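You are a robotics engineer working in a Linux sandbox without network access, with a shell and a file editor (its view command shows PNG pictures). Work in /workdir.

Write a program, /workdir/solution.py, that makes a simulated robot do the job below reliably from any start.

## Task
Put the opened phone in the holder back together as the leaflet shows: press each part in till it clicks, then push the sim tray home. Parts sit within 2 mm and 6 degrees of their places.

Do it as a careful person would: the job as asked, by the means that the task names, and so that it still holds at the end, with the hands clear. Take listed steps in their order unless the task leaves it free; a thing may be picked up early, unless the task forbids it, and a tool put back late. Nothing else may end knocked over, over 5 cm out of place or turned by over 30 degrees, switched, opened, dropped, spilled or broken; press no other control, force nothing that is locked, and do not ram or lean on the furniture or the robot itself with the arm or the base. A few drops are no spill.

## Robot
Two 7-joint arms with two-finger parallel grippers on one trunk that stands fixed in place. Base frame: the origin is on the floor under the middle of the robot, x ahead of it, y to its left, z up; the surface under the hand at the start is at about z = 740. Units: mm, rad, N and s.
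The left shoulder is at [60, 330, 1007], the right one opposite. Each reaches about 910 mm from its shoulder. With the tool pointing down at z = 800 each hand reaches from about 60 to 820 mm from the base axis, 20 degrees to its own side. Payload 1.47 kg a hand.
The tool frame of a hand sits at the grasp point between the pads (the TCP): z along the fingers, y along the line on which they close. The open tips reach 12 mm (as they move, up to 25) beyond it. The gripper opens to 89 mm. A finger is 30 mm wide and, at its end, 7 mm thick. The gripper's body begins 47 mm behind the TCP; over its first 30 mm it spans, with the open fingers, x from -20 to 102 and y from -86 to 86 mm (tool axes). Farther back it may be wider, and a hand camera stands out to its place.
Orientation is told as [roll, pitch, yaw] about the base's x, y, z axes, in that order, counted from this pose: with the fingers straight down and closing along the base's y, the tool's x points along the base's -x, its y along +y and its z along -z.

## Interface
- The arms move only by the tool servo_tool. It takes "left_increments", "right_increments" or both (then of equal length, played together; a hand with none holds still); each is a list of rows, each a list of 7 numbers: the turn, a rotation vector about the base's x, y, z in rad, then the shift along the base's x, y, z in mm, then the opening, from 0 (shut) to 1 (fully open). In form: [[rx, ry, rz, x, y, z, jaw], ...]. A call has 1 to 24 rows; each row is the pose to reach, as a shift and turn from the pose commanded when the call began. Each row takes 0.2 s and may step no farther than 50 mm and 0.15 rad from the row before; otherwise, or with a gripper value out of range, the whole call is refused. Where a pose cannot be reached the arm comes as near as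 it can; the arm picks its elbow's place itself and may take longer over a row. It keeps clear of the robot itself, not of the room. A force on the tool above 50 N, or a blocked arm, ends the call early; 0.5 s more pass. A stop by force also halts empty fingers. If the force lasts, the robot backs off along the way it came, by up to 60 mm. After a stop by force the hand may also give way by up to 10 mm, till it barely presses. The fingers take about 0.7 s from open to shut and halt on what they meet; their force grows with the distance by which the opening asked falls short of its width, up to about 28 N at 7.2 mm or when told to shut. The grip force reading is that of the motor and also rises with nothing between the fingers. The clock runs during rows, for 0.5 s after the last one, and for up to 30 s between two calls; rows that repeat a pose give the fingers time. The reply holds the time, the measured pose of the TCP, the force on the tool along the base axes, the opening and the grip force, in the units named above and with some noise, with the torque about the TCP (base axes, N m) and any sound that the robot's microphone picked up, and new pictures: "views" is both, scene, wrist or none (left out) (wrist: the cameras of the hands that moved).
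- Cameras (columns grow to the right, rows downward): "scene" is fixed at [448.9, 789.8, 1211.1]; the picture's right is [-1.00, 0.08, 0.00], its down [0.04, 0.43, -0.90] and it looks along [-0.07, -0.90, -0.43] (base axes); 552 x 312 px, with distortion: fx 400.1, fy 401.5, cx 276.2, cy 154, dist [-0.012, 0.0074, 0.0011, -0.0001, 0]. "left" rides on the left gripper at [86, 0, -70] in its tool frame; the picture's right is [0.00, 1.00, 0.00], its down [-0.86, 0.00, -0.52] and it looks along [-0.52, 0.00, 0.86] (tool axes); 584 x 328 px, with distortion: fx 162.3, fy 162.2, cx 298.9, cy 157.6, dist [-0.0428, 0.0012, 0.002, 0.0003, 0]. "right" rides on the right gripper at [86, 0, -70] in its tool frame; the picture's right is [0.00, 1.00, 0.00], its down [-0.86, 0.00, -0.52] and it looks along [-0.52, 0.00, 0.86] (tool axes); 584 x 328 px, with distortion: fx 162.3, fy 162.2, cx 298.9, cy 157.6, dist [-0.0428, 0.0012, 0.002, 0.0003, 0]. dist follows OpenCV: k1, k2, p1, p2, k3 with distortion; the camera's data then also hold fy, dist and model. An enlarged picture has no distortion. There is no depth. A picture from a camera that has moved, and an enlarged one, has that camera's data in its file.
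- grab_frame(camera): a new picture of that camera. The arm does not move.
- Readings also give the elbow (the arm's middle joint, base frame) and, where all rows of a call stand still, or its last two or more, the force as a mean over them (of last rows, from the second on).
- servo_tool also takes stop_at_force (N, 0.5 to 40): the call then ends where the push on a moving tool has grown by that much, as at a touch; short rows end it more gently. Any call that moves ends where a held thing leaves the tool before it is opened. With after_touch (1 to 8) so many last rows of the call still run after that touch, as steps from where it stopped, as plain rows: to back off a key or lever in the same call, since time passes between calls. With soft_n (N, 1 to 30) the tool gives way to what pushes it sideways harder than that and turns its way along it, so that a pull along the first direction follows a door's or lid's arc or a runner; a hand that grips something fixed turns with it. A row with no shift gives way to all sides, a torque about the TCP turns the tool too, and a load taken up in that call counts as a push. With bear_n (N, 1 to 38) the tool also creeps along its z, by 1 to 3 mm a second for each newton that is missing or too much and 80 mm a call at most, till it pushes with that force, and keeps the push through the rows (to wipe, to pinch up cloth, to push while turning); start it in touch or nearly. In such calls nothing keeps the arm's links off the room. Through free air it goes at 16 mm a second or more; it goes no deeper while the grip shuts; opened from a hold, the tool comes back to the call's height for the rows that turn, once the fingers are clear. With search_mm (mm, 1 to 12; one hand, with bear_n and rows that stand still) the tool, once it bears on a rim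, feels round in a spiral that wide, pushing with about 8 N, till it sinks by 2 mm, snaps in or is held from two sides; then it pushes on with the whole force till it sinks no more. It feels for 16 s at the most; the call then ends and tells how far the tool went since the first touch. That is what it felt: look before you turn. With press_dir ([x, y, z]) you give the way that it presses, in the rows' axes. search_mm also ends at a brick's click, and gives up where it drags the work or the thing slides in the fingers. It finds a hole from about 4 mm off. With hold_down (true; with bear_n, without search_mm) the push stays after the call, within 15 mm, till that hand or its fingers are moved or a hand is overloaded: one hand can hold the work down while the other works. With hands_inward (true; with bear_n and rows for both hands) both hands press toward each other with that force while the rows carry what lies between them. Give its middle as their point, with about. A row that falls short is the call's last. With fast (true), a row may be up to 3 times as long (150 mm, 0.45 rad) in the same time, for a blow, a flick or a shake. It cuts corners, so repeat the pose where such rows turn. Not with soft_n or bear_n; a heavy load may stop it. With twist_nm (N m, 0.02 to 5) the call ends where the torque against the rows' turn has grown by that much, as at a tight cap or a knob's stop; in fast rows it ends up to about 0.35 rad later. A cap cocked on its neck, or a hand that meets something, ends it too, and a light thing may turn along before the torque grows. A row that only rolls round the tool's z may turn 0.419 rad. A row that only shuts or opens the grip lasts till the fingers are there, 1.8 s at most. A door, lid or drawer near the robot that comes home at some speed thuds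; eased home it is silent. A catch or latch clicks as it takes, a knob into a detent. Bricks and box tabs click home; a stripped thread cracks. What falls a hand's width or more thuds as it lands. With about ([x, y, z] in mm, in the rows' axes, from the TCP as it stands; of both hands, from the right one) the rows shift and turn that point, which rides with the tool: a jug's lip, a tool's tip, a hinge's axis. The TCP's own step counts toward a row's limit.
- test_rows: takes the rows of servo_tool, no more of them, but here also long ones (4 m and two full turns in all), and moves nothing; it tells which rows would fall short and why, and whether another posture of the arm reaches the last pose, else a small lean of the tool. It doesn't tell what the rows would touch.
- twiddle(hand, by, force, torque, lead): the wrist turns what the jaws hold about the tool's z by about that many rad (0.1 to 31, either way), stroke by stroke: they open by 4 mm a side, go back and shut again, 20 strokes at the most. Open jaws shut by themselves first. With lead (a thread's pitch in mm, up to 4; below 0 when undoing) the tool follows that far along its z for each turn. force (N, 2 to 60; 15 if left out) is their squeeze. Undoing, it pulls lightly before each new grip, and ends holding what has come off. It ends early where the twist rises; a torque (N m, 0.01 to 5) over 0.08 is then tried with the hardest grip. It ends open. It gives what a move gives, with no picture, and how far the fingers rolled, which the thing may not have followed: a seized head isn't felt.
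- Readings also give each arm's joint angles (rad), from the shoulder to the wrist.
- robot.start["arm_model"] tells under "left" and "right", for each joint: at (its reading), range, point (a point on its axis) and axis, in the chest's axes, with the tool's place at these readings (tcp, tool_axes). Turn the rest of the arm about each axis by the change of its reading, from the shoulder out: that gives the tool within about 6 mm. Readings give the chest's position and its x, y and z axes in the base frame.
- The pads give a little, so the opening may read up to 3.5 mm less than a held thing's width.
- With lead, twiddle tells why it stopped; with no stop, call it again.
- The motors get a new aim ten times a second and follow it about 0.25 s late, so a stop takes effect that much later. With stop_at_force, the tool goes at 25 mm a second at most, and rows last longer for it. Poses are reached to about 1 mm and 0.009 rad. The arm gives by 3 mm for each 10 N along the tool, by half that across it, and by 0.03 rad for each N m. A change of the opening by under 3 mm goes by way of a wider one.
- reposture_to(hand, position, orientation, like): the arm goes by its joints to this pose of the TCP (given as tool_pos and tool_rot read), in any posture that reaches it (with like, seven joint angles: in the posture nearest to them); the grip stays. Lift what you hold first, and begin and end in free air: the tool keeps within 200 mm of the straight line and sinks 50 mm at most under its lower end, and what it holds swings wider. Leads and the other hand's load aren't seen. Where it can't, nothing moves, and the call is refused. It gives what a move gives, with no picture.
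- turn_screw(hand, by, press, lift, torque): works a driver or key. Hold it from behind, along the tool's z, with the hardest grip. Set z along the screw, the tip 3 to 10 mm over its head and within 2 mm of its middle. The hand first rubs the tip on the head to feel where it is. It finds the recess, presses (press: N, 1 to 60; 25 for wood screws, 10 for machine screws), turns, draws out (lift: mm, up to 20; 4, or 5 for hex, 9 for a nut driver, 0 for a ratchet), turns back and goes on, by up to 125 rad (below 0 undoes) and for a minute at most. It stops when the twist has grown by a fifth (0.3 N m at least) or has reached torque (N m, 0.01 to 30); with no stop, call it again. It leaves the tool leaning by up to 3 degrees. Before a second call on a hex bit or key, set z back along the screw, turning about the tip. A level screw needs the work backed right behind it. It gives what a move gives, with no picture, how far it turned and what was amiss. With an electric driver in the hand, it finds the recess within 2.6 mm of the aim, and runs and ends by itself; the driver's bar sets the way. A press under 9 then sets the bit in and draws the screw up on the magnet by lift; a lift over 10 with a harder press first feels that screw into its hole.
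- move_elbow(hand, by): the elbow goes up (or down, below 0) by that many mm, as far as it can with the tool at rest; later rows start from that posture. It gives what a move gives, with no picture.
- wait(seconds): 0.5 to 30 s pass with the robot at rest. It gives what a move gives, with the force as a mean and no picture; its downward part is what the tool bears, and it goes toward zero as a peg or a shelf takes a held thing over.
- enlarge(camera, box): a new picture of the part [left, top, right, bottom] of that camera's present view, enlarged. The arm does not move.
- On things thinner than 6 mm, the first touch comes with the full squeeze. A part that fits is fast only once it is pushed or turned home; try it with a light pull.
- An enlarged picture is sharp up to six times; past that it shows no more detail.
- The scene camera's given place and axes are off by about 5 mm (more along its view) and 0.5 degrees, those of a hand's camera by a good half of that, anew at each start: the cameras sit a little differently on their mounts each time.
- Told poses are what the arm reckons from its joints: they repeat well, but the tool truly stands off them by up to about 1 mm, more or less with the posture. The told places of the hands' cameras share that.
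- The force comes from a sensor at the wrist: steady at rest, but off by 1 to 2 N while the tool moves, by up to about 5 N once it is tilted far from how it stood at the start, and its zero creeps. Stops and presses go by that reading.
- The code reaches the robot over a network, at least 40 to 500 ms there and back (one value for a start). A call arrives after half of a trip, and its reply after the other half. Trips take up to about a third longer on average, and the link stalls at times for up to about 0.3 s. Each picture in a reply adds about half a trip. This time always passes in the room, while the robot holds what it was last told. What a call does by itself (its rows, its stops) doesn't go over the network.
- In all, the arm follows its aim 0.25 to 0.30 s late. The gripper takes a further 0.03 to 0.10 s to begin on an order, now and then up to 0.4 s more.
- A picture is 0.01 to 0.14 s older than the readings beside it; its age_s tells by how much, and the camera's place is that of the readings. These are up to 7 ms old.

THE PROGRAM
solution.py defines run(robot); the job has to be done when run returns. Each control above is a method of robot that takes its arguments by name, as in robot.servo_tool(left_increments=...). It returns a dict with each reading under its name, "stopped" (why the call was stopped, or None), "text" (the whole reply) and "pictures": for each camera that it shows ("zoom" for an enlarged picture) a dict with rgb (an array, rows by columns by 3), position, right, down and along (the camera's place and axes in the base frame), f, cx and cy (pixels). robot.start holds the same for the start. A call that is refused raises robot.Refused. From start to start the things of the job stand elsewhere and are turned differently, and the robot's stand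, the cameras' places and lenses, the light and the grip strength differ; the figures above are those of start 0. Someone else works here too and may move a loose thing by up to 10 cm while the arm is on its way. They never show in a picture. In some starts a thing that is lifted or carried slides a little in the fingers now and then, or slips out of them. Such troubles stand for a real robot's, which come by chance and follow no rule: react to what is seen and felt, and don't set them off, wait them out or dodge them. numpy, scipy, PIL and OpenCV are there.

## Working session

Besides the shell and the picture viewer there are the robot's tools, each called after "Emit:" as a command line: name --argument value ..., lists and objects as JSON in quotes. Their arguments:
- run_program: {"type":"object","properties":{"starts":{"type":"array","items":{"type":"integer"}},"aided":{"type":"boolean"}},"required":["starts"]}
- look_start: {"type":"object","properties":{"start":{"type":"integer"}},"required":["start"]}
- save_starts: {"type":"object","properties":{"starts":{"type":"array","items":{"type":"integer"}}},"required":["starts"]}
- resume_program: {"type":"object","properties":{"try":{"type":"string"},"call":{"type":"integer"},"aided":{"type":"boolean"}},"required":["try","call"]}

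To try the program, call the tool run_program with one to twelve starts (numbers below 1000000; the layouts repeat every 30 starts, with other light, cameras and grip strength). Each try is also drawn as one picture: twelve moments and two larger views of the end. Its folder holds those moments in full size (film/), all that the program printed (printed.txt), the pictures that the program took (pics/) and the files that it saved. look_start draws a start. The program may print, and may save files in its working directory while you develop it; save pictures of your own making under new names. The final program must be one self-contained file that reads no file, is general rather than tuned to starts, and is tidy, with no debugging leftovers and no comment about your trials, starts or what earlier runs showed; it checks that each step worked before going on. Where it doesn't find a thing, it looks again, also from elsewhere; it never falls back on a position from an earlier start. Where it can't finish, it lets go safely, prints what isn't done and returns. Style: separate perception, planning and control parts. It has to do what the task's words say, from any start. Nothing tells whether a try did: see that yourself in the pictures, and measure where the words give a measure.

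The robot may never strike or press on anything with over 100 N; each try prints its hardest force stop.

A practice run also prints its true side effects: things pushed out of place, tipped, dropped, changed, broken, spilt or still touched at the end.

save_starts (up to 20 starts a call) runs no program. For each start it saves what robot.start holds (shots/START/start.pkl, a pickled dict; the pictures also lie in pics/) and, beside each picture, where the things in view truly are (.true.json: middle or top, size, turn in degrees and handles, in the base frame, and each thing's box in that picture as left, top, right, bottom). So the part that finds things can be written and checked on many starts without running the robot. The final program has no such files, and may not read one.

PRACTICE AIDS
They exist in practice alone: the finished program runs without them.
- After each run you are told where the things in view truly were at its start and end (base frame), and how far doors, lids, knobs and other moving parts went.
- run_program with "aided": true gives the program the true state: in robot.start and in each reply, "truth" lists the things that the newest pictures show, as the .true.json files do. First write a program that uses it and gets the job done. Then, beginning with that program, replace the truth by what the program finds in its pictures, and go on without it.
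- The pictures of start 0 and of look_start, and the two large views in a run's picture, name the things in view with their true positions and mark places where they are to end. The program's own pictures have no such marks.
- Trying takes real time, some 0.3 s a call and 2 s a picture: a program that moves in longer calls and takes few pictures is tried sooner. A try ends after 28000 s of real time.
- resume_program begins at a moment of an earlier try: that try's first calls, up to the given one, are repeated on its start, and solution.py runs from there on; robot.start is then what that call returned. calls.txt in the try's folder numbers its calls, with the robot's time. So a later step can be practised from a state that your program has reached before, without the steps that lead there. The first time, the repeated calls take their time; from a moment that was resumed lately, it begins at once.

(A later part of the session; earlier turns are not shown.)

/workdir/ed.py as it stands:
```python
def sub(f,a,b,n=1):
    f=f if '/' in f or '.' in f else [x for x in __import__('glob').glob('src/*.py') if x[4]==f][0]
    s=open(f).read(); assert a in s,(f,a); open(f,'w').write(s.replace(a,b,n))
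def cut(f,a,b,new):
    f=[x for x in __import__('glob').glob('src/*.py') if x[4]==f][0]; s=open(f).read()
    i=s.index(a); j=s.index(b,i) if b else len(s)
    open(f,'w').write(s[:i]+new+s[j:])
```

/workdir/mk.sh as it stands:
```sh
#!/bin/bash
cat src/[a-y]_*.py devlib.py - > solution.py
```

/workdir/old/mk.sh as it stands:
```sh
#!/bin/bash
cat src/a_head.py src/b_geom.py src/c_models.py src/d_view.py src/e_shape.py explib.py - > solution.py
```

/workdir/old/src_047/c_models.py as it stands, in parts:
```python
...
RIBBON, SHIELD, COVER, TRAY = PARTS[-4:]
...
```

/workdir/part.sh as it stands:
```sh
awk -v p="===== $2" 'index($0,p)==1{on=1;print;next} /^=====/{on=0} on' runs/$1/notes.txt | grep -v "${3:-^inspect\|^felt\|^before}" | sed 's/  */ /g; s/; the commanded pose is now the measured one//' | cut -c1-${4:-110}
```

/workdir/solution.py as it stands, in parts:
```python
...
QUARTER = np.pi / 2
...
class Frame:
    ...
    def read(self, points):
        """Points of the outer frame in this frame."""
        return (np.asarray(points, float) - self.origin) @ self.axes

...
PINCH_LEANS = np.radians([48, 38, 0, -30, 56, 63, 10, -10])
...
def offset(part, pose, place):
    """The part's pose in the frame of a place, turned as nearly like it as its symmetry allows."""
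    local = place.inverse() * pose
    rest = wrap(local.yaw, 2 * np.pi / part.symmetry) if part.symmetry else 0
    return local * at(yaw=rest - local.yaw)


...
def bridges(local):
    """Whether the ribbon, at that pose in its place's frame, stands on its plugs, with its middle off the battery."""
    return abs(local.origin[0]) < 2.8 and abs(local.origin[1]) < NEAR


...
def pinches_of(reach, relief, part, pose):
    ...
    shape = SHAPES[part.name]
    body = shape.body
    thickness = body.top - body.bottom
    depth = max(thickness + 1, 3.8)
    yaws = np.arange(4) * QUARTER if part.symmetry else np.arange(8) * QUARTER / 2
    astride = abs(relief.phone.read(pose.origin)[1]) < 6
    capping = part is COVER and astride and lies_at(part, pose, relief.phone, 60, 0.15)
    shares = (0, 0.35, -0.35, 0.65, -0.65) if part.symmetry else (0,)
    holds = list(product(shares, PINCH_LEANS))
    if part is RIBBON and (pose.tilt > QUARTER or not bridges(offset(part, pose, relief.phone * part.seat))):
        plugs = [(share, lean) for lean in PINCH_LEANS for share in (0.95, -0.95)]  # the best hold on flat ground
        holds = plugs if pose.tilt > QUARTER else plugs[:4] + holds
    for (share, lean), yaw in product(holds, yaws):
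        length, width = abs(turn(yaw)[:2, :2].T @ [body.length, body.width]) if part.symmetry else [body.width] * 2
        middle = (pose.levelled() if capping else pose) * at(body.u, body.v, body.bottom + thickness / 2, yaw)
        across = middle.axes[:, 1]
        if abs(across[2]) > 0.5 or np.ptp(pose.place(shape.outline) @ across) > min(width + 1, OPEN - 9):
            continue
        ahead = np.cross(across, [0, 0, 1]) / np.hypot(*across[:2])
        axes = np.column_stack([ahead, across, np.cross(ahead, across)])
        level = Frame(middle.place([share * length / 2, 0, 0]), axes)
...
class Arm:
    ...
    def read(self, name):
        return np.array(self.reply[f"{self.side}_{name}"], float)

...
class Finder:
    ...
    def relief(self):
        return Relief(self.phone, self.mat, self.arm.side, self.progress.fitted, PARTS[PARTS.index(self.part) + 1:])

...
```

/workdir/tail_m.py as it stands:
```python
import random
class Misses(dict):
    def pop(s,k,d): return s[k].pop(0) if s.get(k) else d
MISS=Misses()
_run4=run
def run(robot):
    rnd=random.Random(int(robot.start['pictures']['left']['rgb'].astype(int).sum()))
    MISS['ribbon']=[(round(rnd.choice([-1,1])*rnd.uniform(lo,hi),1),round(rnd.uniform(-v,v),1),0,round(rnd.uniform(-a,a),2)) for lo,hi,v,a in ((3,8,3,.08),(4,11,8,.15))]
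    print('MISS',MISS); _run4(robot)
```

```bash
cd /workdir; python - <<'E'
from ed import *
sub('g','''    holds = list(product(shares, PINCH_LEANS))
    if part is RIBBON and (pose.tilt > QUARTER or not bridges(offset(part, pose, relief.phone * part.seat))):
        plugs = [(share, lean) for lean in PINCH_LEANS for share in (0.95, -0.95)]  # the best hold on flat ground
        holds = plugs if pose.tilt > QUARTER else plugs[:4] + holds
''','''    holds = list(product(shares, PINCH_LEANS))
    if part is RIBBON and (pose.tilt > QUARTER or not bridges(offset(part, pose, relief.phone * part.seat))):
        plugs = [(share, lean) for lean in PINCH_LEANS for share in (0.95, -0.95)]  # all that stands off the ground
        holds = plugs if pose.tilt > QUARTER else plugs + holds
''')
E
(cat tail_t.py tail_m.py; echo "LIMIT=1500") | ./mk.sh; python -c "import ast;ast.parse(open('solution.py').read())"
```

```text
(no output)
```

Emit:
run_program --starts '[565,566,567,568,569,570,571,572,573,574,575,576]' --aided true

```text
start 565: the program ran to its end; ended at 1199 s after 612 calls; force stops 0; side effects: none; picture: runs/059_start565/film.png
truly, at the start (base frame, mm): loaded sim tray middle [372.0, -202.0, 755.0], turned -107.0 degrees; green main board middle [457.0, 229.0, 755.0], turned -99.0 degrees; large silver camera middle [446.0, 160.0, 757.0], turned -99.0 degrees; small gold camera middle [437.0, 106.0, 756.0], turned -99.0 degrees; black earpiece middle [378.0, 115.0, 756.0], turned -99.0 degrees; round vibration motor middle [318.0, 125.0, 756.0], turned -99.0 degrees; blue charging board middle [338.0, 248.0, 756.0], turned -99.0 degrees; grey loudspeaker middle [327.0, 179.0, 756.0], turned -99.0 degrees; silver phone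 battery middle [511.0, -249.0, 756.0], turned -107.0 degrees; orange ribbon link middle [394.0, 219.0, 754.0], turned -9.0 degrees; black board shield middle [427.0, -223.0, 755.0], turned -107.0 degrees; teal back cover middle [420.0, -347.0, 759.0], turned -107.0 degrees; opened teal phone middle [460.0, -50.0, 772.0], turned -90.0 degrees; blue small parts mat middle [389.0, 184.0, 747.0], turned -99.0 degrees; blue large parts mat middle [435.0, -297.0, 750.0], turned -107.0 degrees
truly, at the end (base frame, mm): loaded sim tray middle [508.0, -74.0, 771.0], turned -90.0 degrees; green main board middle [508.0, -60.0, 773.0], turned -90.0 degrees; large silver camera middle [526.0, -24.0, 773.0], turned -91.0 degrees; small gold camera middle [507.0, -24.0, 773.0], turned -87.0 degrees; blue charging board middle [395.0, -45.0, 772.0], turned -91.0 degrees; grey loudspeaker middle [395.0, -73.0, 772.0], turned -89.0 degrees; orange ribbon link middle [447.0, -45.0, 774.0], turned -91.0 degrees; teal back cover middle [460.0, -50.0, 775.0], turned -90.0 degrees; blue large parts mat middle [435.0, -297.0, 750.0], turned -107.0 degrees; blue small parts mat middle [389.0, 184.0, 747.0], turned -99.0 degrees; phone leaflet middle [763.0, -106.0, 873.0], turned -79.0 degrees; opened teal phone middle [460.0, -50.0, 772.0], turned -90.0 degrees
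FAILED []
real 740 s

start 566: the program ran to its end; ended at 1075 s after 604 calls; force stops 0; side effects: none; picture: runs/059_start566/film.png
truly, at the start (base frame, mm): loaded sim tray middle [478.0, -258.0, 755.0], turned -111.0 degrees; green main board middle [679.0, 147.0, 755.0], turned -103.0 degrees; large silver camera middle [663.0, 79.0, 757.0], turned -103.0 degrees; small gold camera middle [650.0, 26.0, 756.0], turned -103.0 degrees; black earpiece middle [592.0, 40.0, 756.0], turned -103.0 degrees; round vibration motor middle [533.0, 53.0, 756.0], turned -103.0 degrees; blue charging board middle [562.0, 175.0, 756.0], turned -103.0 degrees; grey loudspeaker middle [546.0, 107.0, 756.0], turned -103.0 degrees; silver phone battery middle [613.0, -314.0, 756.0], turned -111.0 degrees; orange ribbon link middle [616.0, 142.0, 754.0], turned -13.0 degrees; black board shield middle [530.0, -283.0, 755.0], turned -111.0 degrees; teal back cover middle [516.0, -406.0, 759.0], turned -111.0 degrees; blue small parts mat middle [608.0, 108.0, 747.0], turned -103.0 degrees; opened teal phone middle [560.0, -100.0, 772.0], turned -90.0 degrees; blue large parts mat middle [535.0, -357.0, 750.0], turned -111.0 degrees
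truly, at the end (base frame, mm): loaded sim tray middle [608.0, -123.0, 771.0], turned -90.0 degrees; green main board middle [608.0, -109.0, 773.0], turned -90.0 degrees; large silver camera middle [626.0, -74.0, 773.0], turned -90.0 degrees; small gold camera middle [607.0, -74.0, 773.0], turned -91.0 degrees; blue charging board middle [495.0, -95.0, 772.0], turned -91.0 degrees; grey loudspeaker middle [495.0, -123.0, 772.0], turned -89.0 degrees; orange ribbon link middle [547.0, -95.0, 774.0], turned -90.0 degrees; teal back cover middle [560.0, -99.0, 775.0], turned -90.0 degrees; blue large parts mat middle [535.0, -357.0, 750.0], turned -111.0 degrees; opened teal phone middle [560.0, -99.0, 772.0], turned -90.0 degrees; blue small parts mat middle [608.0, 108.0, 747.0], turned -103.0 degrees
FAILED []
real 702 s

start 567: the program ran to its end; ended at 1261 s after 684 calls; force stops 0; side effects: none; picture: runs/059_start567/film.png
truly, at the start (base frame, mm): loaded sim tray middle [594.0, -88.0, 755.0], turned -113.0 degrees; green main board middle [756.0, 322.0, 755.0], turned -109.0 degrees; large silver camera middle [734.0, 256.0, 757.0], turned -109.0 degrees; small gold camera middle [716.0, 204.0, 756.0], turned -109.0 degrees; black earpiece middle [659.0, 223.0, 756.0], turned -109.0 degrees; blue charging board middle [643.0, 361.0, 756.0], turned -109.0 degrees; grey loudspeaker middle [620.0, 295.0, 756.0], turned -109.0 degrees; silver phone battery middle [726.0, -150.0, 756.0], turned -113.0 degrees; orange ribbon link middle [693.0, 322.0, 754.0], turned -19.0 degrees; black board shield middle [645.0, -115.0, 755.0], turned -113.0 degrees; teal back cover middle [625.0, -237.0, 759.0], turned -113.0 degrees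; opened teal phone middle [660.0, 50.0, 772.0], turned -90.0 degrees; blue large parts mat middle [646.0, -189.0, 750.0], turned -113.0 degrees
truly, at the end (base frame, mm): loaded sim tray middle [708.0, 26.0, 771.0], turned -90.0 degrees; green main board middle [708.0, 40.0, 773.0], turned -90.0 degrees; large silver camera middle [726.0, 76.0, 773.0], turned -91.0 degrees; small gold camera middle [707.0, 76.0, 773.0], turned -89.0 degrees; blue charging board middle [595.0, 55.0, 772.0], turned -89.0 degrees; grey loudspeaker middle [595.0, 27.0, 772.0], turned -90.0 degrees; orange ribbon link middle [647.0, 55.0, 774.0], turned -90.0 degrees; teal back cover middle [660.0, 50.0, 775.0], turned -90.0 degrees; blue small parts mat middle [682.0, 289.0, 747.0], turned -109.0 degrees; blue large parts mat middle [646.0, -189.0, 750.0], turned -113.0 degrees; opened teal phone middle [660.0, 50.0, 772.0], turned -90.0 degrees
FAILED []
real 787 s

start 568: the program ran to its end; ended at 980 s after 568 calls; force stops 0; side effects: none; picture: runs/059_start568/film.png
truly, at the start (base frame, mm): loaded sim tray middle [376.0, -313.0, 755.0], turned -115.0 degrees; green main board middle [538.0, 141.0, 755.0], turned -86.0 degrees; large silver camera middle [543.0, 71.0, 757.0], turned -86.0 degrees; small gold camera middle [546.0, 16.0, 756.0], turned -86.0 degrees; black earpiece middle [487.0, 12.0, 756.0], turned -86.0 degrees; blue charging board middle [418.0, 133.0, 756.0], turned -86.0 degrees; grey loudspeaker middle [423.0, 63.0, 756.0], turned -86.0 degrees; silver phone battery middle [507.0, -378.0, 756.0], turned -115.0 degrees; orange ribbon link middle [480.0, 117.0, 754.0], turned 4.0 degrees; black board shield middle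 [427.0, -341.0, 755.0], turned -115.0 degrees; teal back cover middle [404.0, -462.0, 759.0], turned -115.0 degrees; opened teal phone middle [460.0, -150.0, 772.0], turned -90.0 degrees; blue small parts mat middle [482.0, 82.0, 747.0], turned -86.0 degrees; phone leaflet middle [731.0, -160.0, 873.0], turned -89.0 degrees; blue large parts mat middle [426.0, -415.0, 750.0], turned -115.0 degrees
truly, at the end (base frame, mm): loaded sim tray middle [507.0, -173.0, 771.0], turned -90.0 degrees; green main board middle [507.0, -160.0, 773.0], turned -91.0 degrees; large silver camera middle [526.0, -124.0, 773.0], turned -92.0 degrees; blue charging board middle [394.0, -145.0, 772.0], turned -91.0 degrees; grey loudspeaker middle [394.0, -173.0, 772.0], turned -89.0 degrees; orange ribbon link middle [446.0, -145.0, 774.0], turned -89.0 degrees; teal back cover middle [460.0, -150.0, 775.0], turned -90.0 degrees; blue large parts mat middle [426.0, -415.0, 750.0], turned -115.0 degrees; opened teal phone middle [460.0, -150.0, 772.0], turned -90.0 degrees; phone leaflet middle [731.0, -160.0, 873.0], turned -89.0 degrees; blue small parts mat middle [482.0, 82.0, 747.0], turned -86.0 degrees
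FAILED []
real 637 s

start 569: the program ran to its end; ended at 1101 s after 621 calls; force stops 0; side effects: none; picture: runs/059_start569/film.png
truly, at the start (base frame, mm): loaded sim tray middle [506.0, -242.0, 755.0], turned -81.0 degrees; green main board middle [589.0, 268.0, 755.0], turned -63.0 degrees; large silver camera middle [621.0, 205.0, 757.0], turned -63.0 degrees; small gold camera middle [646.0, 156.0, 756.0], turned -63.0 degrees; black earpiece middle [593.0, 129.0, 756.0], turned -63.0 degrees; blue charging board middle [482.0, 213.0, 756.0], turned -63.0 degrees; grey loudspeaker middle [514.0, 151.0, 756.0], turned -63.0 degrees; silver phone battery middle [651.0, -223.0, 756.0], turned -81.0 degrees; orange ribbon link middle [545.0, 223.0, 754.0], turned 27.0 degrees; black board shield middle [564.0, -237.0, 755.0], turned -81.0 degrees; teal back cover middle [613.0, -351.0, 759.0], turned -81.0 degrees; blue small parts mat middle [561.0, 191.0, 747.0], turned -63.0 degrees; opened teal phone middle [610.0, -50.0, 772.0], turned -90.0 degrees
truly, at the end (base frame, mm): green main board middle [658.0, -59.0, 773.0], turned -90.0 degrees; large silver camera middle [676.0, -24.0, 773.0], turned -90.0 degrees; small gold camera middle [657.0, -24.0, 773.0], turned -93.0 degrees; black earpiece middle [682.0, -58.0, 772.0], turned -90.0 degrees; round vibration motor middle [545.0, -22.0, 772.0], turned -89.0 degrees; blue charging board middle [545.0, -45.0, 772.0], turned -91.0 degrees; grey loudspeaker middle [545.0, -73.0, 772.0], turned -90.0 degrees; silver phone battery middle [598.0, -50.0, 772.0], turned -90.0 degrees; orange ribbon link middle [597.0, -45.0, 774.0], turned -90.0 degrees; teal back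 cover middle [610.0, -50.0, 775.0], turned -90.0 degrees; blue large parts mat middle [604.0, -299.0, 750.0], turned -81.0 degrees; blue small parts mat middle [561.0, 191.0, 747.0], turned -63.0 degrees; opened teal phone middle [610.0, -50.0, 772.0], turned -90.0 degrees
FAILED []
real 714 s

start 570: the program ran to its end; ended at 1336 s after 683 calls; force stops 0; side effects: none; picture: runs/059_start570/film.png
truly, at the start (base frame, mm): loaded sim tray middle [342.0, -291.0, 755.0], turned -69.0 degrees; green main board middle [481.0, 265.0, 755.0], turned -80.0 degrees; large silver camera middle [493.0, 196.0, 757.0], turned -80.0 degrees; small gold camera middle [503.0, 142.0, 756.0], turned -80.0 degrees; black earpiece middle [444.0, 131.0, 756.0], turned -80.0 degrees; blue charging board middle [363.0, 244.0, 756.0], turned -80.0 degrees; grey loudspeaker middle [375.0, 175.0, 756.0], turned -80.0 degrees; silver phone battery middle [480.0, -243.0, 756.0], turned -69.0 degrees; orange ribbon link middle [425.0, 235.0, 754.0], turned 10.0 degrees; black board shield middle [398.0, -274.0, 755.0], turned -69.0 degrees; teal back cover middle [468.0, -376.0, 759.0], turned -69.0 degrees; opened teal phone middle [460.0, -50.0, 772.0], turned -90.0 degrees; blue small parts mat middle [431.0, 200.0, 747.0], turned -80.0 degrees; blue large parts mat middle [450.0, -327.0, 750.0], turned -69.0 degrees
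truly, at the end (base frame, mm): loaded sim tray middle [507.0, -73.0, 771.0], turned -90.0 degrees; green main board middle [507.0, -60.0, 773.0], turned -89.0 degrees; large silver camera middle [526.0, -24.0, 773.0], turned -91.0 degrees; small gold camera middle [506.0, -24.0, 773.0], turned -91.0 degrees; black earpiece middle [531.0, -58.0, 772.0], turned -92.0 degrees; round vibration motor middle [394.0, -22.0, 772.0], turned -84.0 degrees; blue charging board middle [394.0, -45.0, 772.0], turned -90.0 degrees; grey loudspeaker middle [394.0, -73.0, 772.0], turned -91.0 degrees; silver phone battery middle [447.0, -50.0, 772.0], turned -90.0 degrees; orange ribbon link middle [446.0, -45.0, 774.0], turned 94.0 degrees; teal back cover middle [460.0, -50.0, 775.0], turned -90.0 degrees; blue large parts mat middle [450.0, -327.0, 750.0], turned -69.0 degrees; blue small parts mat middle [432.0, 200.0, 747.0], turned -80.0 degrees; opened teal phone middle [460.0, -50.0, 772.0], turned -90.0 degrees
FAILED []
real 826 s

start 571: the program ran to its end; ended at 1042 s after 562 calls; force stops 0; side effects: none; picture: runs/059_start571/film.png
truly, at the start (base frame, mm): loaded sim tray middle [466.0, -288.0, 755.0], turned -70.0 degrees; green main board middle [587.0, 188.0, 755.0], turned -86.0 degrees; large silver camera middle [592.0, 118.0, 757.0], turned -86.0 degrees; small gold camera middle [595.0, 63.0, 756.0], turned -86.0 degrees; blue charging board middle [468.0, 180.0, 756.0], turned -86.0 degrees; grey loudspeaker middle [472.0, 110.0, 756.0], turned -86.0 degrees; silver phone battery middle [605.0, -242.0, 756.0], turned -70.0 degrees; orange ribbon link middle [529.0, 164.0, 754.0], turned 4.0 degrees; black board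 shield middle [522.0, -272.0, 755.0], turned -70.0 degrees; teal back cover middle [591.0, -374.0, 759.0], turned -70.0 degrees; blue small parts mat middle [531.0, 129.0, 747.0], turned -86.0 degrees; opened teal phone middle [610.0, -100.0, 772.0], turned -90.0 degrees; blue large parts mat middle [574.0, -326.0, 750.0], turned -70.0 degrees
truly, at the end (base frame, mm): green main board middle [657.0, -109.0, 773.0], turned -90.0 degrees; large silver camera middle [676.0, -74.0, 773.0], turned -90.0 degrees; small gold camera middle [656.0, -74.0, 773.0], turned -92.0 degrees; blue charging board middle [544.0, -95.0, 772.0], turned -90.0 degrees; grey loudspeaker middle [544.0, -123.0, 772.0], turned -91.0 degrees; orange ribbon link middle [596.0, -95.0, 774.0], turned -90.0 degrees; teal back cover middle [610.0, -99.0, 775.0], turned -90.0 degrees; blue large parts mat middle [574.0, -326.0, 750.0], turned -70.0 degrees; blue small parts mat middle [531.0, 129.0, 747.0], turned -86.0 degrees; opened teal phone middle [610.0, -99.0, 772.0], turned -90.0 degrees
FAILED []
real 668 s

start 572: the program ran to its end; ended at 1321 s after 616 calls; force stops 0; side effects: none; picture: runs/059_start572/film.png
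truly, at the start (base frame, mm): loaded sim tray middle [445.0, -224.0, 755.0], turned -82.0 degrees; green main board middle [601.0, 228.0, 755.0], turned -85.0 degrees; large silver camera middle [607.0, 158.0, 757.0], turned -85.0 degrees; small gold camera middle [611.0, 103.0, 756.0], turned -85.0 degrees; black earpiece middle [551.0, 98.0, 756.0], turned -85.0 degrees; blue charging board middle [481.0, 218.0, 756.0], turned -85.0 degrees; grey loudspeaker middle [487.0, 148.0, 756.0], turned -85.0 degrees; silver phone battery middle [590.0, -209.0, 756.0], turned -82.0 degrees; orange ribbon link middle [543.0, 203.0, 754.0], turned 5.0 degrees; black board shield middle [503.0, -220.0, 755.0], turned -82.0 degrees; teal back cover middle [549.0, -335.0, 759.0], turned -82.0 degrees; blue large parts mat middle [542.0, -284.0, 750.0], turned -82.0 degrees; opened teal phone middle [610.0, -50.0, 772.0], turned -90.0 degrees; blue small parts mat middle [546.0, 168.0, 747.0], turned -85.0 degrees
truly, at the end (base frame, mm): loaded sim tray middle [657.0, -73.0, 771.0], turned -90.0 degrees; green main board middle [657.0, -59.0, 773.0], turned -90.0 degrees; large silver camera middle [676.0, -24.0, 773.0], turned -90.0 degrees; small gold camera middle [656.0, -24.0, 773.0], turned -91.0 degrees; blue charging board middle [544.0, -45.0, 772.0], turned -89.0 degrees; grey loudspeaker middle [544.0, -73.0, 772.0], turned -88.0 degrees; orange ribbon link middle [596.0, -45.0, 774.0], turned -90.0 degrees; teal back cover middle [610.0, -49.0, 775.0], turned -90.0 degrees; blue large parts mat middle [542.0, -284.0, 750.0], turned -82.0 degrees; blue small parts mat middle [546.0, 168.0, 747.0], turned -85.0 degrees; opened teal phone middle [610.0, -49.0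, 772.0], turned -90.0 degrees
FAILED []
real 819 s

start 573: the program ran to its end; ended at 1033 s after 521 calls; force stops 0; side effects: none; picture: runs/059_start573/film.png
truly, at the start (base frame, mm): loaded sim tray middle [363.0, -233.0, 755.0], turned -77.0 degrees; green main board middle [629.0, 203.0, 755.0], turned -106.0 degrees; large silver camera middle [610.0, 136.0, 757.0], turned -106.0 degrees; small gold camera middle [594.0, 83.0, 756.0], turned -106.0 degrees; black earpiece middle [536.0, 100.0, 756.0], turned -106.0 degrees; blue charging board middle [514.0, 237.0, 756.0], turned -106.0 degrees; grey loudspeaker middle [494.0, 170.0, 756.0], turned -106.0 degrees; silver phone battery middle [506.0, -204.0, 756.0], turned -77.0 degrees; orange ribbon link middle [566.0, 201.0, 754.0], turned -16.0 degrees; black board shield middle [421.0, -224.0, 755.0], turned -77.0 degrees; teal back cover middle [477.0, -334.0, 759.0], turned -77.0 degrees; opened teal phone middle [510.0, -50.0, 772.0], turned -90.0 degrees; blue large parts mat middle [465.0, -283.0, 750.0], turned -77.0 degrees; blue small parts mat middle [556.0, 167.0, 747.0], turned -106.0 degrees
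truly, at the end (base frame, mm): loaded sim tray middle [557.0, -73.0, 771.0], turned -90.0 degrees; green main board middle [558.0, -59.0, 773.0], turned -90.0 degrees; large silver camera middle [576.0, -24.0, 773.0], turned -90.0 degrees; small gold camera middle [557.0, -24.0, 773.0], turned -89.0 degrees; blue charging board middle [445.0, -45.0, 772.0], turned -90.0 degrees; grey loudspeaker middle [445.0, -73.0, 772.0], turned -90.0 degrees; orange ribbon link middle [497.0, -45.0, 774.0], turned -89.0 degrees; teal back cover middle [510.0, -50.0, 775.0], turned -90.0 degrees; blue large parts mat middle [465.0, -283.0, 750.0], turned -77.0 degrees; blue small parts mat middle [556.0, 167.0, 747.0], turned -106.0 degrees; opened teal phone middle [510.0, -50.0, 772.0], turned -90.0 degrees
FAILED []
real 661 s

start 574: the program ran to its end; ended at 979 s after 559 calls; force stops 0; side effects: none; picture: runs/059_start574/film.png
truly, at the start (base frame, mm): loaded sim tray middle [528.0, -232.0, 755.0], turned -89.0 degrees; green main board middle [684.0, 164.0, 755.0], turned -89.0 degrees; large silver camera middle [684.0, 94.0, 757.0], turned -89.0 degrees; blue charging board middle [564.0, 163.0, 756.0], turned -89.0 degrees; grey loudspeaker middle [564.0, 93.0, 756.0], turned -89.0 degrees; silver phone battery middle [674.0, -234.0, 756.0], turned -89.0 degrees; orange ribbon link middle [624.0, 144.0, 754.0], turned 1.0 degrees; black board shield middle [586.0, -235.0, 755.0], turned -89.0 degrees; teal back cover middle [618.0, -355.0, 759.0], turned -89.0 degrees; blue small parts mat middle [624.0, 109.0, 747.0], turned -89.0 degrees; opened teal phone middle [560.0, -100.0, 772.0], turned -90.0 degrees
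truly, at the end (base frame, mm): green main board middle [607.0, -109.0, 773.0], turned -90.0 degrees; large silver camera middle [626.0, -74.0, 773.0], turned -91.0 degrees; small gold camera middle [606.0, -74.0, 773.0], turned -89.0 degrees; blue charging board middle [494.0, -95.0, 772.0], turned -90.0 degrees; grey loudspeaker middle [494.0, -123.0, 772.0], turned -90.0 degrees; orange ribbon link middle [546.0, -95.0, 774.0], turned -90.0 degrees; teal back cover middle [560.0, -99.0, 775.0], turned -90.0 degrees; blue large parts mat middle [617.0, -303.0, 750.0], turned -89.0 degrees; opened teal phone middle [560.0, -99.0, 772.0], turned -90.0 degrees; blue small parts mat middle [624.0, 109.0, 747.0], turned -89.0 degrees; phone leaflet middle [886.0, -173.0, 873.0], turned -86.0 degrees
FAILED []
real 648 s

start 575: the program ran to its end; ended at 1277 s after 628 calls; force stops 0; side effects: none; picture: runs/059_start575/film.png
truly, at the start (base frame, mm): loaded sim tray middle [499.0, -191.0, 755.0], turned -111.0 degrees; green main board middle [684.0, 204.0, 755.0], turned -120.0 degrees; large silver camera middle [649.0, 143.0, 757.0], turned -120.0 degrees; small gold camera middle [621.0, 95.0, 756.0], turned -120.0 degrees; black earpiece middle [569.0, 125.0, 756.0], turned -120.0 degrees; round vibration motor middle [517.0, 155.0, 756.0], turned -120.0 degrees; blue charging board middle [579.0, 263.0, 756.0], turned -120.0 degrees; grey loudspeaker middle [545.0, 203.0, 756.0], turned -120.0 degrees; silver phone battery middle [634.0, -246.0, 756.0], turned -111.0 degrees; orange ribbon link middle [622.0, 216.0, 754.0], turned -30.0 degrees; black board shield middle [552.0, -215.0, 755.0], turned -111.0 degrees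; teal back cover middle [538.0, -338.0, 759.0], turned -111.0 degrees; blue small parts mat middle [604.0, 186.0, 747.0], turned -120.0 degrees; opened teal phone middle [510.0, -50.0, 772.0], turned -90.0 degrees; blue large parts mat middle [556.0, -290.0, 750.0], turned -111.0 degrees
truly, at the end (base frame, mm): loaded sim tray middle [558.0, -73.0, 771.0], turned -90.0 degrees; green main board middle [558.0, -60.0, 773.0], turned -90.0 degrees; large silver camera middle [576.0, -24.0, 773.0], turned -90.0 degrees; small gold camera middle [556.0, -24.0, 773.0], turned -90.0 degrees; blue charging board middle [445.0, -45.0, 772.0], turned -89.0 degrees; grey loudspeaker middle [445.0, -73.0, 772.0], turned -89.0 degrees; orange ribbon link middle [497.0, -45.0, 774.0], turned -90.0 degrees; teal back cover middle [510.0, -50.0, 775.0], turned -90.0 degrees; blue large parts mat middle [556.0, -290.0, 750.0], turned -111.0 degrees; blue small parts mat middle [604.0, 186.0, 747.0], turned -120.0 degrees; opened teal phone middle [510.0, -50.0, 772.0], turned -90.0 degrees
FAILED []
real 783 s

start 576: the program ran to its end; ended at 1090 s after 588 calls; force stops 0; side effects: none; picture: runs/059_start576/film.png
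truly, at the start (base frame, mm): loaded sim tray middle [417.0, -297.0, 755.0], turned -58.0 degrees; green main board middle [640.0, 216.0, 755.0], turned -86.0 degrees; large silver camera middle [645.0, 146.0, 757.0], turned -86.0 degrees; small gold camera middle [650.0, 92.0, 756.0], turned -86.0 degrees; black earpiece middle [590.0, 87.0, 756.0], turned -86.0 degrees; blue charging board middle [520.0, 207.0, 756.0], turned -86.0 degrees; grey loudspeaker middle [526.0, 137.0, 756.0], turned -86.0 degrees; silver phone battery middle [543.0, -223.0, 756.0], turned -58.0 degrees; orange ribbon link middle [582.0, 192.0, 754.0], turned 4.0 degrees; black board shield middle [468.0, -270.0, 755.0], turned -58.0 degrees; teal back cover middle [557.0, -356.0, 759.0], turned -58.0 degrees; opened teal phone middle [510.0, -50.0, 772.0], turned -90.0 degrees; blue large parts mat middle [530.0, -312.0, 750.0], turned -58.0 degrees; blue small parts mat middle [584.0, 157.0, 747.0], turned -86.0 degrees
truly, at the end (base frame, mm): loaded sim tray middle [557.0, -73.0, 771.0], turned -90.0 degrees; green main board middle [557.0, -59.0, 773.0], turned -90.0 degrees; large silver camera middle [576.0, -24.0, 773.0], turned -92.0 degrees; small gold camera middle [556.0, -24.0, 773.0], turned -88.0 degrees; blue charging board middle [444.0, -45.0, 772.0], turned -89.0 degrees; grey loudspeaker middle [444.0, -73.0, 772.0], turned -90.0 degrees; orange ribbon link middle [496.0, -45.0, 774.0], turned -90.0 degrees; teal back cover middle [510.0, -50.0, 775.0], turned -90.0 degrees; blue large parts mat middle [530.0, -312.0, 750.0], turned -58.0 degrees; blue small parts mat middle [584.0, 157.0, 747.0], turned -86.0 degrees; opened teal phone middle [510.0, -50.0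, 772.0], turned -90.0 degrees
FAILED []
real 676 s
```

```bash
cd /workdir; for r in 565 566 567 568 569 570 571 572 573 574 575 576; do echo "--- $r"; grep -h MISS runs/059_start$r/notes.txt | cut -c1-150; ./part.sh 059_start$r ribbon 2>/dev/null | grep -E "RETRY|in phone|dragged|\!|pinch [0-9]|shoved|found" | cut -c1-110 | sed 's/in phone ribbon/ph/' | head -24; done
```

```text
--- 565
MISS {'ribbon': [(7.8, 2.9, 0, 0.07), (8.8, -3.8, 0, 0.03)]}
ph [7.5 2.4 0. 1.2 0.1 4. ] s0.97 c0.99 #63
* pinch 95 48.01 [ 397.85 -46.51 798.67 -176.87] to [445.31 -44.85 773.02 -0.33]
ph [ 7.7 -2.9 0. 1. 0.3 1.7] s0.92 c0.99 #68
* pinch 93 48.01 [ 398.08 -49.32 798.91 -178.91] to [445.52 -44.53 773.14 -0.34]
ph [ 0.5 0.4 0. -0.3 -0.4 -0.6] s0.89 c0.99 #73
 ! heard: snap
* dragged 4 [-0.54 -0.37 -0. ] 0.56 [0.8 1.7 2.5] False
ph [ 0. 0.2 0. 0.4 -0.1 -0.6] s0.96 c0.99 #75
ph [ 0. 0.1 0. 0.1 -0.1 -0.5] s0.90 c0.99 #77
--- 566
MISS {'ribbon': [(-4.6, 1.8, 0, 0.03), (6.5, 1.5, 0, -0.12)]}
ph [-4.8 1.2 0. 1. 0.1 1.4] s0.91 c0.99 #73
* pinch 36 48.01 [ 486.99 -95.06 799.26 -178.8 ] to [546.89 -94.2 773.59 0.17]
ph [ 6.6 2.3 0. -0.2 0.2 -7. ] s0.88 c0.99 #78
* pinch 35 48.00 [498.59 -85.36 799.43 173.54] to [546.75 -94.09 773.69 0.35]
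ph [ 0.2 0.3 0.1 -0.1 -0.3 -0.4] s0.93 c0.99 #83
 ! heard: snap
ph [ 0.1 0.1 0. -0.1 -0.1 -0.4] s0.85 c0.99 #85
--- 567
MISS {'ribbon': [(-4.3, 2.8, 0, 0.07), (5.8, 2.0, 0, 0.06)]}
ph [-4.9 3. -0. 2.2 -0.4 4. ] s0.95 c0.99 #63
* pinch 35 48.04 [ 587.6 52.23 801.21 -177.3 ] to [647.4 53.65 776.1 -0.44]
 ! heard: pop
 ! heard: pop
ph [6.9 1.3 0. 2. 0.2 2. ] s0.90 c0.99 #68
* pinch 39 48.03 [ 598.62 52.39 801.97 -179.39] to [646.77 53.44 776.32 -0.38]
ph [ 0.3 0.3 0. 0.1 -0.3 -0.1] s0.97 c0.99 #73
 ! heard: snap
 ! heard: snap
 ! heard: snap
ph [ 0.1 0.2 0. 0.2 -0.3 -0. ] s0.97 c0.99 #75
--- 568
MISS {'ribbon': [(6.6, -1.1, 0, 0.04), (6.5, 2.4, 0, 0.02)]}
ph [ 6.8 -1. 0. 0.9 0.1 2.5] s0.90 c0.99 #63
* pinch 53 48.01 [ 399.32 -149.55 799.89 -177.8 ] to [ 447.52 -145.7 774.24 0.17]
ph [ 6.9 2.4 0. 1.2 -0. 1.9] s0.86 c0.99 #68
* pinch 57 48.01 [ 399.24 -145.54 799.84 -178.72] to [ 447.42 -145.67 774.27 0.21]
RETRY it did not stay in the fingers
ph [ 2.9 1.9 -0. -0.2 0.5 -2.7] s0.96 c0.99 #71
* pinch 61 48.00 [ 395.13 -142.89 800.35 179.35] to [ 447.39 -145.73 774.39 0.21]
ph [ 0.3 0.1 0. -0.4 -0.3 1. ] s0.87 c0.99 #76
 ! heard: snap
ph [ 0.1 0.1 0. 0.2 -0.1 0.9] s0.86 c0.99 #78
--- 569
MISS {'ribbon': [(5.2, -2.8, 0, 0.05), (-5.1, 2.2, 0, -0.07)]}
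ph [ 4.8 -3.4 -0. -0.3 -0.3 2.5] s0.87 c1.00 #61
* pinch 35 48.00 [ 546.45 -51.51 799.44 -177.48] to [596.71 -45.95 774.14 -0.05]
 ! heard: pop
ph [-10.8 3.5 0. -2.9 -1.3 -4.1] s0.54 c0.90 #66
* found [-18.28 7.51 35.32] tilt 0 err [ 0. -0. 0.] true tilt 1 453s
* pinch 35 48.00 [536.04 -38.39 799.37 176.09] to [595.91 -45.36 774.38 179.88]
ph [-0.8 -0.1 0.1 0.4 0.4 -0.2] s0.88 c0.99 #75
 ! heard: snap
* dragged 4 [-0.81 -0.15 -0. ] 0.15 [ 1.3 -0.7 1.2] False
ph [ 0.3 -0.3 -0.1 -0.2 -0.5 -0.2] s0.97 c0.99 #77
 ! heard: snap
ph [ 0.1 -0.4 0. 0.3 -0.1 -0.1] s0.94 c0.99 #79
--- 570
MISS {'ribbon': [(3.5, -1.4, 0, 0.01), (9.2, 5.6, 0, 0.08)]}
ph [ 2.8 -1.5 -0.1 0.8 0.5 0.4] s0.94 c0.99 #64
* pinch 92 48.01 [ 394.9 -48.01 799.44 -179.94] to [447.18 -45.75 773.5 -0.02]
RETRY it did not stay in the fingers
ph [ 2.8 -1.6 -0.1 0.6 0.6 0. ] s0.94 c0.99 #67
* pinch 92 48.00 [ 394.83 -47.75 799.9 -179.8 ] to [447.12 -45.49 773.92 0.04]
 ! heard: pop
RETRY it did not stay in the fingers
* found [-9.77 2.98 34.77] tilt 0 err [1. 0. 0.] true tilt 0 491s
* pinch 93 48.00 [412.68 -46.92 798.41 0.17] to [447.12 -45.49 773.92 0.04]
ph [ 9.6 5. 0. 1.3 -0. 4.5] s0.94 c0.99 #77
* pinch 95 48.01 [ 402.2 -45.37 799.17 -176. ] to [447.51 -45.39 773.65 0.11]
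 ! stopped in row 2 (left hand): the held thing left the tool [-0.4 -0.5 -0.31 0. 0. -0. ] 8.50 [ 1.42 0.34 -0
RETRY it left the fingers
ph [-0.1 -0.1 0. 0.9 -0.3 -8.2] s0.90 c0.99 #82
* pinch 61 48.01 [438.6 -44.74 799.5 170.86] to [447.24 -45.53 773.9 0.11]
ph [ 0.2 0.2 0. 0.8 -0.3 -4.8] s0.89 c0.99 #87
* pinch 63 48.01 [439.07 -45.21 799.61 174.95] to [447.44 -45.77 774.02 0.11]
ph [ 0.1 -0.3 0. -0.3 -0.3 4.1] s0.92 c0.99 #92
 ! heard: snap
 ! heard: pop
 ! heard: snap
 ! heard: snap
ph [ 0.2 0.3 0. -0. -0.5 4.2] s0.90 c0.99 #94
--- 571
MISS {'ribbon': [(6.3, -1.5, 0, 0.01), (8.2, -2.3, 0, 0.05)]}
ph [ 5.8 -1.7 -0. 0.8 -0.2 0.2] s0.86 c1.00 #60
* pinch 35 48.01 [547.25 -97.65 799.2 180. ] to [596.58 -95.28 773.83 0.06]
ph [ 8.4 -2.5 0. 0.2 0.2 2.8] s0.89 c1.00 #65
* pinch 35 48.00 [ 550. -100.73 799.57 -177.17] to [596.61 -95.34 773.87 0.11]
ph [ 0.3 0.5 0.1 -0.3 -0.5 0.1] s0.99 c0.99 #70
 ! heard: snap
ph [ 0.1 0.1 0. 0.2 -0. 0. ] s0.86 c0.99 #72
--- 572
MISS {'ribbon': [(-3.3, -1.3, 0, -0.06), (6.2, -5.1, 0, 0.02)]}
ph [-3.9 -1.4 -0. -1.1 -0. -3.8] s0.89 c0.99 #72
* pinch 37 48.01 [537.47 -42.84 800.28 176.67] to [596.39 -45.66 774.78 0.05]
ph [ 5.2 -7.8 -0.1 -1.6 -0.4 -2.5] s0.95 c0.99 #77
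* pinch 35 48.02 [546.66 -50.63 799.79 178.09] to [596.54 -45.99 774.66 0.15]
 ! heard: snap
 ! heard: pop
ph [-0.3 0.1 -0. -0.4 0.4 -0.4] s0.96 c0.99 #82
 ! heard: snap
ph [ 0.3 0. 0. -0. -0.1 -0.6] s0.90 c0.99 #84
--- 573
MISS {'ribbon': [(3.6, 1.3, 0, 0.02), (-9.7, 5.7, 0, -0.04)]}
ph [ 2.5 1.3 -0. 0.6 0.5 0.7] s0.97 c1.00 #61
 ! heard: snap
* dragged 4 [-2.54 -1.29 -0. ] -0.79 [-0.2 1.5 3.5] False
ph [ 0.1 0.2 0. 0.1 -0.1 0.8] s0.92 c0.99 #63
ph [ 0.1 0.2 0. 0.3 -0.2 0.8] s0.90 c0.99 #65
--- 574
MISS {'ribbon': [(6.9, -1.7, 0, 0.06), (8.5, -4.7, 0, 0.08)]}
ph [ 6.3 -2.1 0. 0.5 0.1 3.4] s0.87 c1.00 #64
* pinch 35 48.00 [ 498.15 -101.53 799.71 -176.67] to [546.82 -95.82 774.05 0.09]
ph [ 8.8 -4.8 0.1 0.2 0.1 4.6] s0.89 c1.00 #69
* pinch 35 48.00 [ 500.44 -105.48 799.75 -175.22] to [546.52 -95.96 774.06 0.2 ]
ph [ 0.4 -0.1 0. -0. -0.4 0.3] s0.98 c0.99 #74
 ! heard: snap
ph [-0.1 0.1 0. -0.1 -0.2 0.3] s0.95 c0.99 #76
--- 575
MISS {'ribbon': [(-3.9, 0.3, 0, -0.02), (9.7, 7.4, 0, -0.13)]}
ph [-4.7 0.9 -0. -0.4 0.3 -1.4] s0.94 c0.99 #62
* pinch 70 48.00 [437.29 -44.09 800.49 179.12] to [497.12 -46.16 774.72 0.23]
 ! heard: pop
ph [10.1 6.4 -0. -0.3 0.4 -7.4] s0.93 c0.99 #67
* pinch 57 48.00 [452.11 -32.71 801.02 172.96] to [496.7 -46.22 775.16 0.32]
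ph [ 0.6 0.1 0.1 -0. -0.2 -0.4] s0.90 c0.99 #72
 ! heard: snap
* dragged 4 [-0.6 -0.1 -0. ] 0.50 [0.7 0.6 2.5] False
ph [-0.4 0.1 -0.1 0.1 0.6 -0.5] s0.95 c0.99 #74
 ! heard: snap
ph [ 0.1 0.1 0. -0.1 -0.1 -0.5] s0.92 c0.99 #76
--- 576
MISS {'ribbon': [(6.8, -2.6, 0, -0.04), (4.5, 0.3, 0, -0.02)]}
ph [ 7.5 -2.5 0.1 -0.3 0.1 -2.5] s0.98 c1.00 #64
* pinch 65 48.00 [449.66 -45.75 799.84 177.64] to [497.27 -45.85 774.13 -0.1 ]
ph [ 5.2 0.3 -0. -0.2 -0.3 -1.2] s0.90 c1.00 #69
* pinch 61 48.00 [447.34 -44.07 799.72 178.86] to [497.28 -45.71 774.38 -0.06]
ph [ 0.2 0.1 0.1 0.7 -0.3 -0.3] s0.92 c0.99 #74
 ! heard: snap
ph [ 0. 0.1 0.1 0.1 -0.2 -0.4] s0.98 c0.99 #76grep: warning: stray \ before !
grep: warning: stray \ before !
grep: warning: stray \ before !
grep: warning: stray \ before !
grep: warning: stray \ before !
grep: warning: stray \ before !
grep: warning: stray \ before !
grep: warning: stray \ before !
grep: warning: stray \ before !
grep: warning: stray \ before !
grep: warning: stray \ before !
grep: warning: stray \ before !
```

```bash
cd /workdir; grep -c RETRY runs/059_*/notes.txt; for f in runs/059_*/notes.txt; do awk -v f=$f '/^=====/{p=$2" "$3} /RETRY|pop|unwinding/{print substr(f,15,3), p, $0}' $f | grep -v ribbon | cut -c1-140; done
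```

```text
runs/059_start565/notes.txt:0
runs/059_start566/notes.txt:1
runs/059_start567/notes.txt:2
runs/059_start568/notes.txt:1
runs/059_start569/notes.txt:0
runs/059_start570/notes.txt:3
runs/059_start571/notes.txt:0
runs/059_start572/notes.txt:1
runs/059_start573/notes.txt:0
runs/059_start574/notes.txt:0
runs/059_start575/notes.txt:0
runs/059_start576/notes.txt:0
566 vibration motor RETRY it tips over in the fingers
567 sim tray RETRY the fingers did not feel the cover
567 sim tray RETRY it did not stay in the fingers
570 sim tray * unwinding [-2.52  0.57  2.44  3.05 -1.15  0.44 -2.  ] [-0.4  -0.67  0.16 -0.    0.01  0.01]
572 vibration motor RETRY it tips over in the fingers
573 sim tray * unwinding [-2.43 -0.26  2.13  2.04  0.27  0.98 -3.03] [-0.27 -0.52  0.1   0.   -0.   -0.  ]
```

```bash
cd /workdir; ./part.sh 059_start567 "sim tray" 2>/dev/null | cut -c1-170 | head -70; sed -n '/===== cover/,/===== sim/p' runs/059_start567/notes.txt | cut -c1-150
```

```text
===== sim tray 981/622s
overview sim tray #93
gripped sim tray [ 0.4 0.3 1. -0. -1.6 -0.1] s0.92 c1.00 #95
grip 14.80 7.3 8
RETRY the fingers did not feel the cover
* lay down [ 709.26 -145.57 754.13 0.13] 0.00 3.00 hand [ 709.67 -164.76 775.58 -89.89] 5.19
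* touched [0.43 0.06 4.62] 14.80
hunt sim tray #96
mat [ 0.2 -0.4 -0. 0. 0. 0.1] s0.99 c0.93
blot 1.32 [ 712.74 -146.68 748.77]
suspect sim tray [ 709.9 -144.8 754.6 0.2] s0.99 c1.00 0.00 #97
confirm sim tray [ 0. -0. -0. -0. 0. 0.] s0.99 c1.00 #98
confirm sim tray [-0.2 0.3 0.3 0. -0. -0.2] s0.98 c1.00 #99
* both sim tray [ 709.8 -144.8 754.8 0.1] s0.95 c1.00 15.01 0.00
* found [ 48.64 -195.23 15.68] tilt 0 err [1. 0. 1.] true tilt 0 674s
* pinch 45 48.00 [ 701.53 -144.82 779.92 -179.91] to [594.6 -88.25 754.16 -23.43]
* pinch short by 1.78 slack 3.15
grip 24.40 0.0 48
RETRY it did not stay in the fingers
hunt sim tray #101
mat [ 0.1 -0.6 -0. 0. 0. 0.1] s0.99 c0.94
blot 1.31 [ 713.37 -143.33 748.77]
suspect sim tray [ 710.4 -141.7 754.7 3. ] s0.99 c1.00 0.00 #102
confirm sim tray [ 0.2 0. 0.1 0. -0. 0. ] s0.99 c1.00 #103
confirm sim tray [ 0.1 0.4 0.3 0. 0. -0.1] s0.99 c1.00 #104
* both sim tray [ 710.7 -141.6 754.6 2.9] s0.99 c1.00 14.82 0.02
* found [ 49.59 -192.03 15.49] tilt 0 err [1. 0. 0.] true tilt 0 696s
* pinch 45 38.00 [ 710.88 -145.19 781.1 -87.08] to [594.6 -88.25 754.16 -23.43]
* pinch short by 2.00 slack 3.15
grip 14.80 8.2 38
in hand sim tray [ 0.4 0.5 0. 3.3 1.6 -0.1] s0.45 c1.00 #106
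down True [ 0.27 -0.19 -0. ] 0.32
overview sim tray #108
gripped sim tray [-0.1 1.8 2. -0.3 3.1 0.5] s0.95 c1.00 #110
gripped sim tray [-0. 2.1 1. 0.4 -0.2 0.2] s0.91 c1.00 #111
grip 14.80 8.0 8
approach sim tray [ 0.1 0. -0.3 0. 0. -0. ] s0.97 c0.86 [0.32 1.07 0.15] #112
floor felt - seen 0.74
gripped sim tray [-0.1 -0. -1.1 -2.6 0.3 0.3] s0.92 c1.00 #113
slot [ 0.42 1.85 -0.52] [-0.3 -0.4 0.1]
slot [-0.14 6.15 -0.02] [-1.4 -0.5 0.1]
slot [-0.01 12.91 0.03] [-1.6 -0.4 -0.1]
* overhang - 14.00 #114
pushed 0.34 -0.98
* overhang - 0.25 #115
The phone is back together.
===== cover 893/563s
approach cover [-1.   0.1  0.5  0.   0.1 -0.1] s0.77 c0.83 [0.56 1.02 0.01] #85
inspect cover [ 0.3 -0.6 -0.2 -0.   0.   0. ] s0.94 c0.95 #86
felt 17.93 seen 17.65
overview cover #87
before grip cover [-0.4  0.4 -0.  -0.  -0.   0.1] s0.90 c0.96 #88
grip 74.80 10.2 2
in hand cover [ 0.7  0.3 -1.1 -1.2  1.7 -0.1] s0.92 c0.87 #89
down True [ 0.08 -0.09 -0.  ] 3.18
in phone cover [ 0.   0.5 -0.   0.2  0.3  0.1] s1.00 c1.00 #90
press 3 1.24 1
   ! heard: snap
press 5 0.14 0
in phone cover [ 0.2  0.3 -0.   0.4  0.7  0.2] s1.00 c1.00 #91
===== sim tray 981/622s
```

```bash
cd /workdir; ls runs/059_start567; n=$(grep -n "" runs/059_start567/calls.txt | awk -F'[ :]+' '{print}' | grep -n "" | wc -l); awk '{print}' runs/059_start567/calls.txt | sed -n '1,3p'; grep -nE " (9[89][0-9]|10[0-5][0-9])\.[0-9]" runs/059_start567/calls.txt | cut -c1-260 | head -50
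```

```text
calls.txt
film
film.png
log.pkl
notes.txt
pics
printed.txt
solution.py
1 2.2 s reposture_to
2 3.5 s servo_tool
3 4.6 s servo_tool
532:532 981.1 s servo_tool
533:533 981.3 s enlarge
534:534 985.0 s servo_tool
535:535 988.3 s servo_tool
536:536 989.4 s servo_tool
537:537 989.6 s enlarge
538:538 991.4 s servo_tool
539:539 993.3 s servo_tool
540:540 994.4 s servo_tool
541:541 995.7 s servo_tool
542:542 998.2 s servo_tool
543:543 999.3 s servo_tool
544:544 1002.2 s servo_tool
545:545 1002.4 s enlarge
546:546 1007.4 s servo_tool
547:547 1009.2 s servo_tool
548:548 1009.4 s enlarge
549:549 1011.7 s servo_tool
550:550 1013.0 s servo_tool
551:551 1014.3 s servo_tool
552:552 1018.6 s servo_tool
553:553 1018.8 s enlarge
554:554 1020.5 s servo_tool
555:555 1023.8 s servo_tool
556:556 1025.4 s servo_tool
557:557 1026.3 s servo_tool
558:558 1028.2 s servo_tool
559:559 1029.2 s servo_tool
560:560 1032.1 s servo_tool
561:561 1035.4 s servo_tool
562:562 1037.1 s servo_tool
563:563 1038.7 s servo_tool
564:564 1040.5 s servo_tool
565:565 1044.4 s servo_tool
566:566 1046.0 s servo_tool
567:567 1047.7 s servo_tool
568:568 1048.6 s servo_tool
569:569 1052.3 s servo_tool
570:570 1052.5 s enlarge
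571:571 1055.4 s servo_tool
572:572 1055.6 s enlarge
573:573 1057.2 s servo_tool
574:574 1058.3 s servo_tool
575:575 1058.5 s enlarge
```

```bash
cd /workdir; cat devlib.py | head -70; sed -n 553,562p runs/059_start567/calls.txt; grep -n "the fingers did not feel\|felt nothing" runs/05*/notes.txt | head; grep -h "floor felt" runs/05[679]*/notes.txt | awk '{print $5}' | sort -n | tr '\n' ' '
```

```text
import pickle
np.set_printoptions(precision=2,suppress=True,linewidth=170)
LOG=[]
def note(*w):
    out=[]; view=[x for x in w if isinstance(x,View)]; m=[x for x in w if isinstance(x,Match)]; fr=[x for x in w if isinstance(x,Frame)]
    for x in w:
        if isinstance(x,Match):
            d=fr[0].step_to(x.pose)*[1,1,1,57.3,57.3,57.3] if fr else np.r_[x.pose.origin,np.degrees(x.pose.yaw)]
            out.append('%s s%.2f c%.2f'%(np.round(d,1),x.score,x.colour))
        elif isinstance(x,Frame):
            if not m: out.append(str(np.r_[x.origin,np.degrees(x.yaw)]))
        elif isinstance(x,(View,dict)): pass
        elif isinstance(x,(float,np.floating)): out.append('%.2f'%x)
        else: out.append(str(x))
    if view:
        v=view[0]; fz=lambda f:(f.origin,f.axes)
        LOG.append(dict(tag=w[0],name=w[1],img=np.clip(v.image,0,255).astype(np.uint8),camera=fz(v.camera),focal=v.focal,centre=v.centre,dist=v.dist,pose=fz(m[0].pose) if m else None,guess=fz(fr[0]) if fr else None))
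        LOG[-1].update(*[x for x in w if isinstance(x,dict)])
        with open('log.pkl','ab') as f: pickle.dump(LOG[-1],f)
        out.append('#%d'%(len(LOG)-1))
    print(*out)
RES=[]; _print=print; _f=open('notes.txt','w')
def print(*a): _print(*a,file=_f); _f.flush()
def summary(): _print('FAILED',[r for r in RES if 'True' not in r])
TRUE={'main board':'green main board','large camera':'large silver camera','small camera':'small gold camera','earpiece':'black earpiece','vibration motor':'motor','charging board':'blue charging board','loudspeaker':'grey loudspeaker','battery':'silver phone battery','ribbon':'orange ribbon link','shield':'black board shield','cover':'teal back cover','sim tray':'loaded sim tray'}
def truth_of(h,part):
    r=h.arm.robot.grab_frame(camera=h.arm.side)
    return [{k:t[k] for k in ('centre','yaw','tilt','foot_top_z','size')} for t in r.get('truth',[]) if TRUE[part.name] in t['name']]
import time as _time
_T0=_time.time(); LIMIT=900
class TimeUp(BaseException): pass
_order=Arm.order
def _guarded(s,*a,**k):
    if _time.time()-_T0>LIMIT: raise TimeUp
    return _order(s,*a,**k)
Arm.order=_guarded
553 1018.8 s enlarge
554 1020.5 s servo_tool
555 1023.8 s servo_tool
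556 1025.4 s servo_tool
557 1026.3 s servo_tool
558 1028.2 s servo_tool
559 1029.2 s servo_tool
560 1032.1 s servo_tool
561 1035.4 s servo_tool
562 1037.1 s servo_tool
runs/052_start451/notes.txt:32:RETRY the fingers felt nothing there
runs/052_start451/notes.txt:345:RETRY the fingers felt nothing there
runs/052_start451/notes.txt:347:RETRY the fingers felt nothing there
runs/052_start451/notes.txt:357:RETRY the fingers felt nothing there
runs/052_start451/notes.txt:359:RETRY the fingers felt nothing there
runs/052_start451/notes.txt:361:RETRY the fingers felt nothing there
runs/052_start451/notes.txt:373:RETRY the fingers felt nothing there
runs/052_start451/notes.txt:378:RETRY the fingers felt nothing there
runs/052_start451/notes.txt:380:RETRY the fingers felt nothing there
runs/052_start462/notes.txt:493:RETRY the fingers felt nothing there
0.28 0.37 0.49 0.54 0.55 0.57 0.62 0.64 0.65 0.68 0.70 0.71 0.72 0.73 0.74 0.74 0.75 0.75 0.75 0.83 0.84 0.84 0.85 0.87 0.91 0.93 1.01 1.05 1.05 1.06 1.07 1.14 1.16 1.22 1.41 
```

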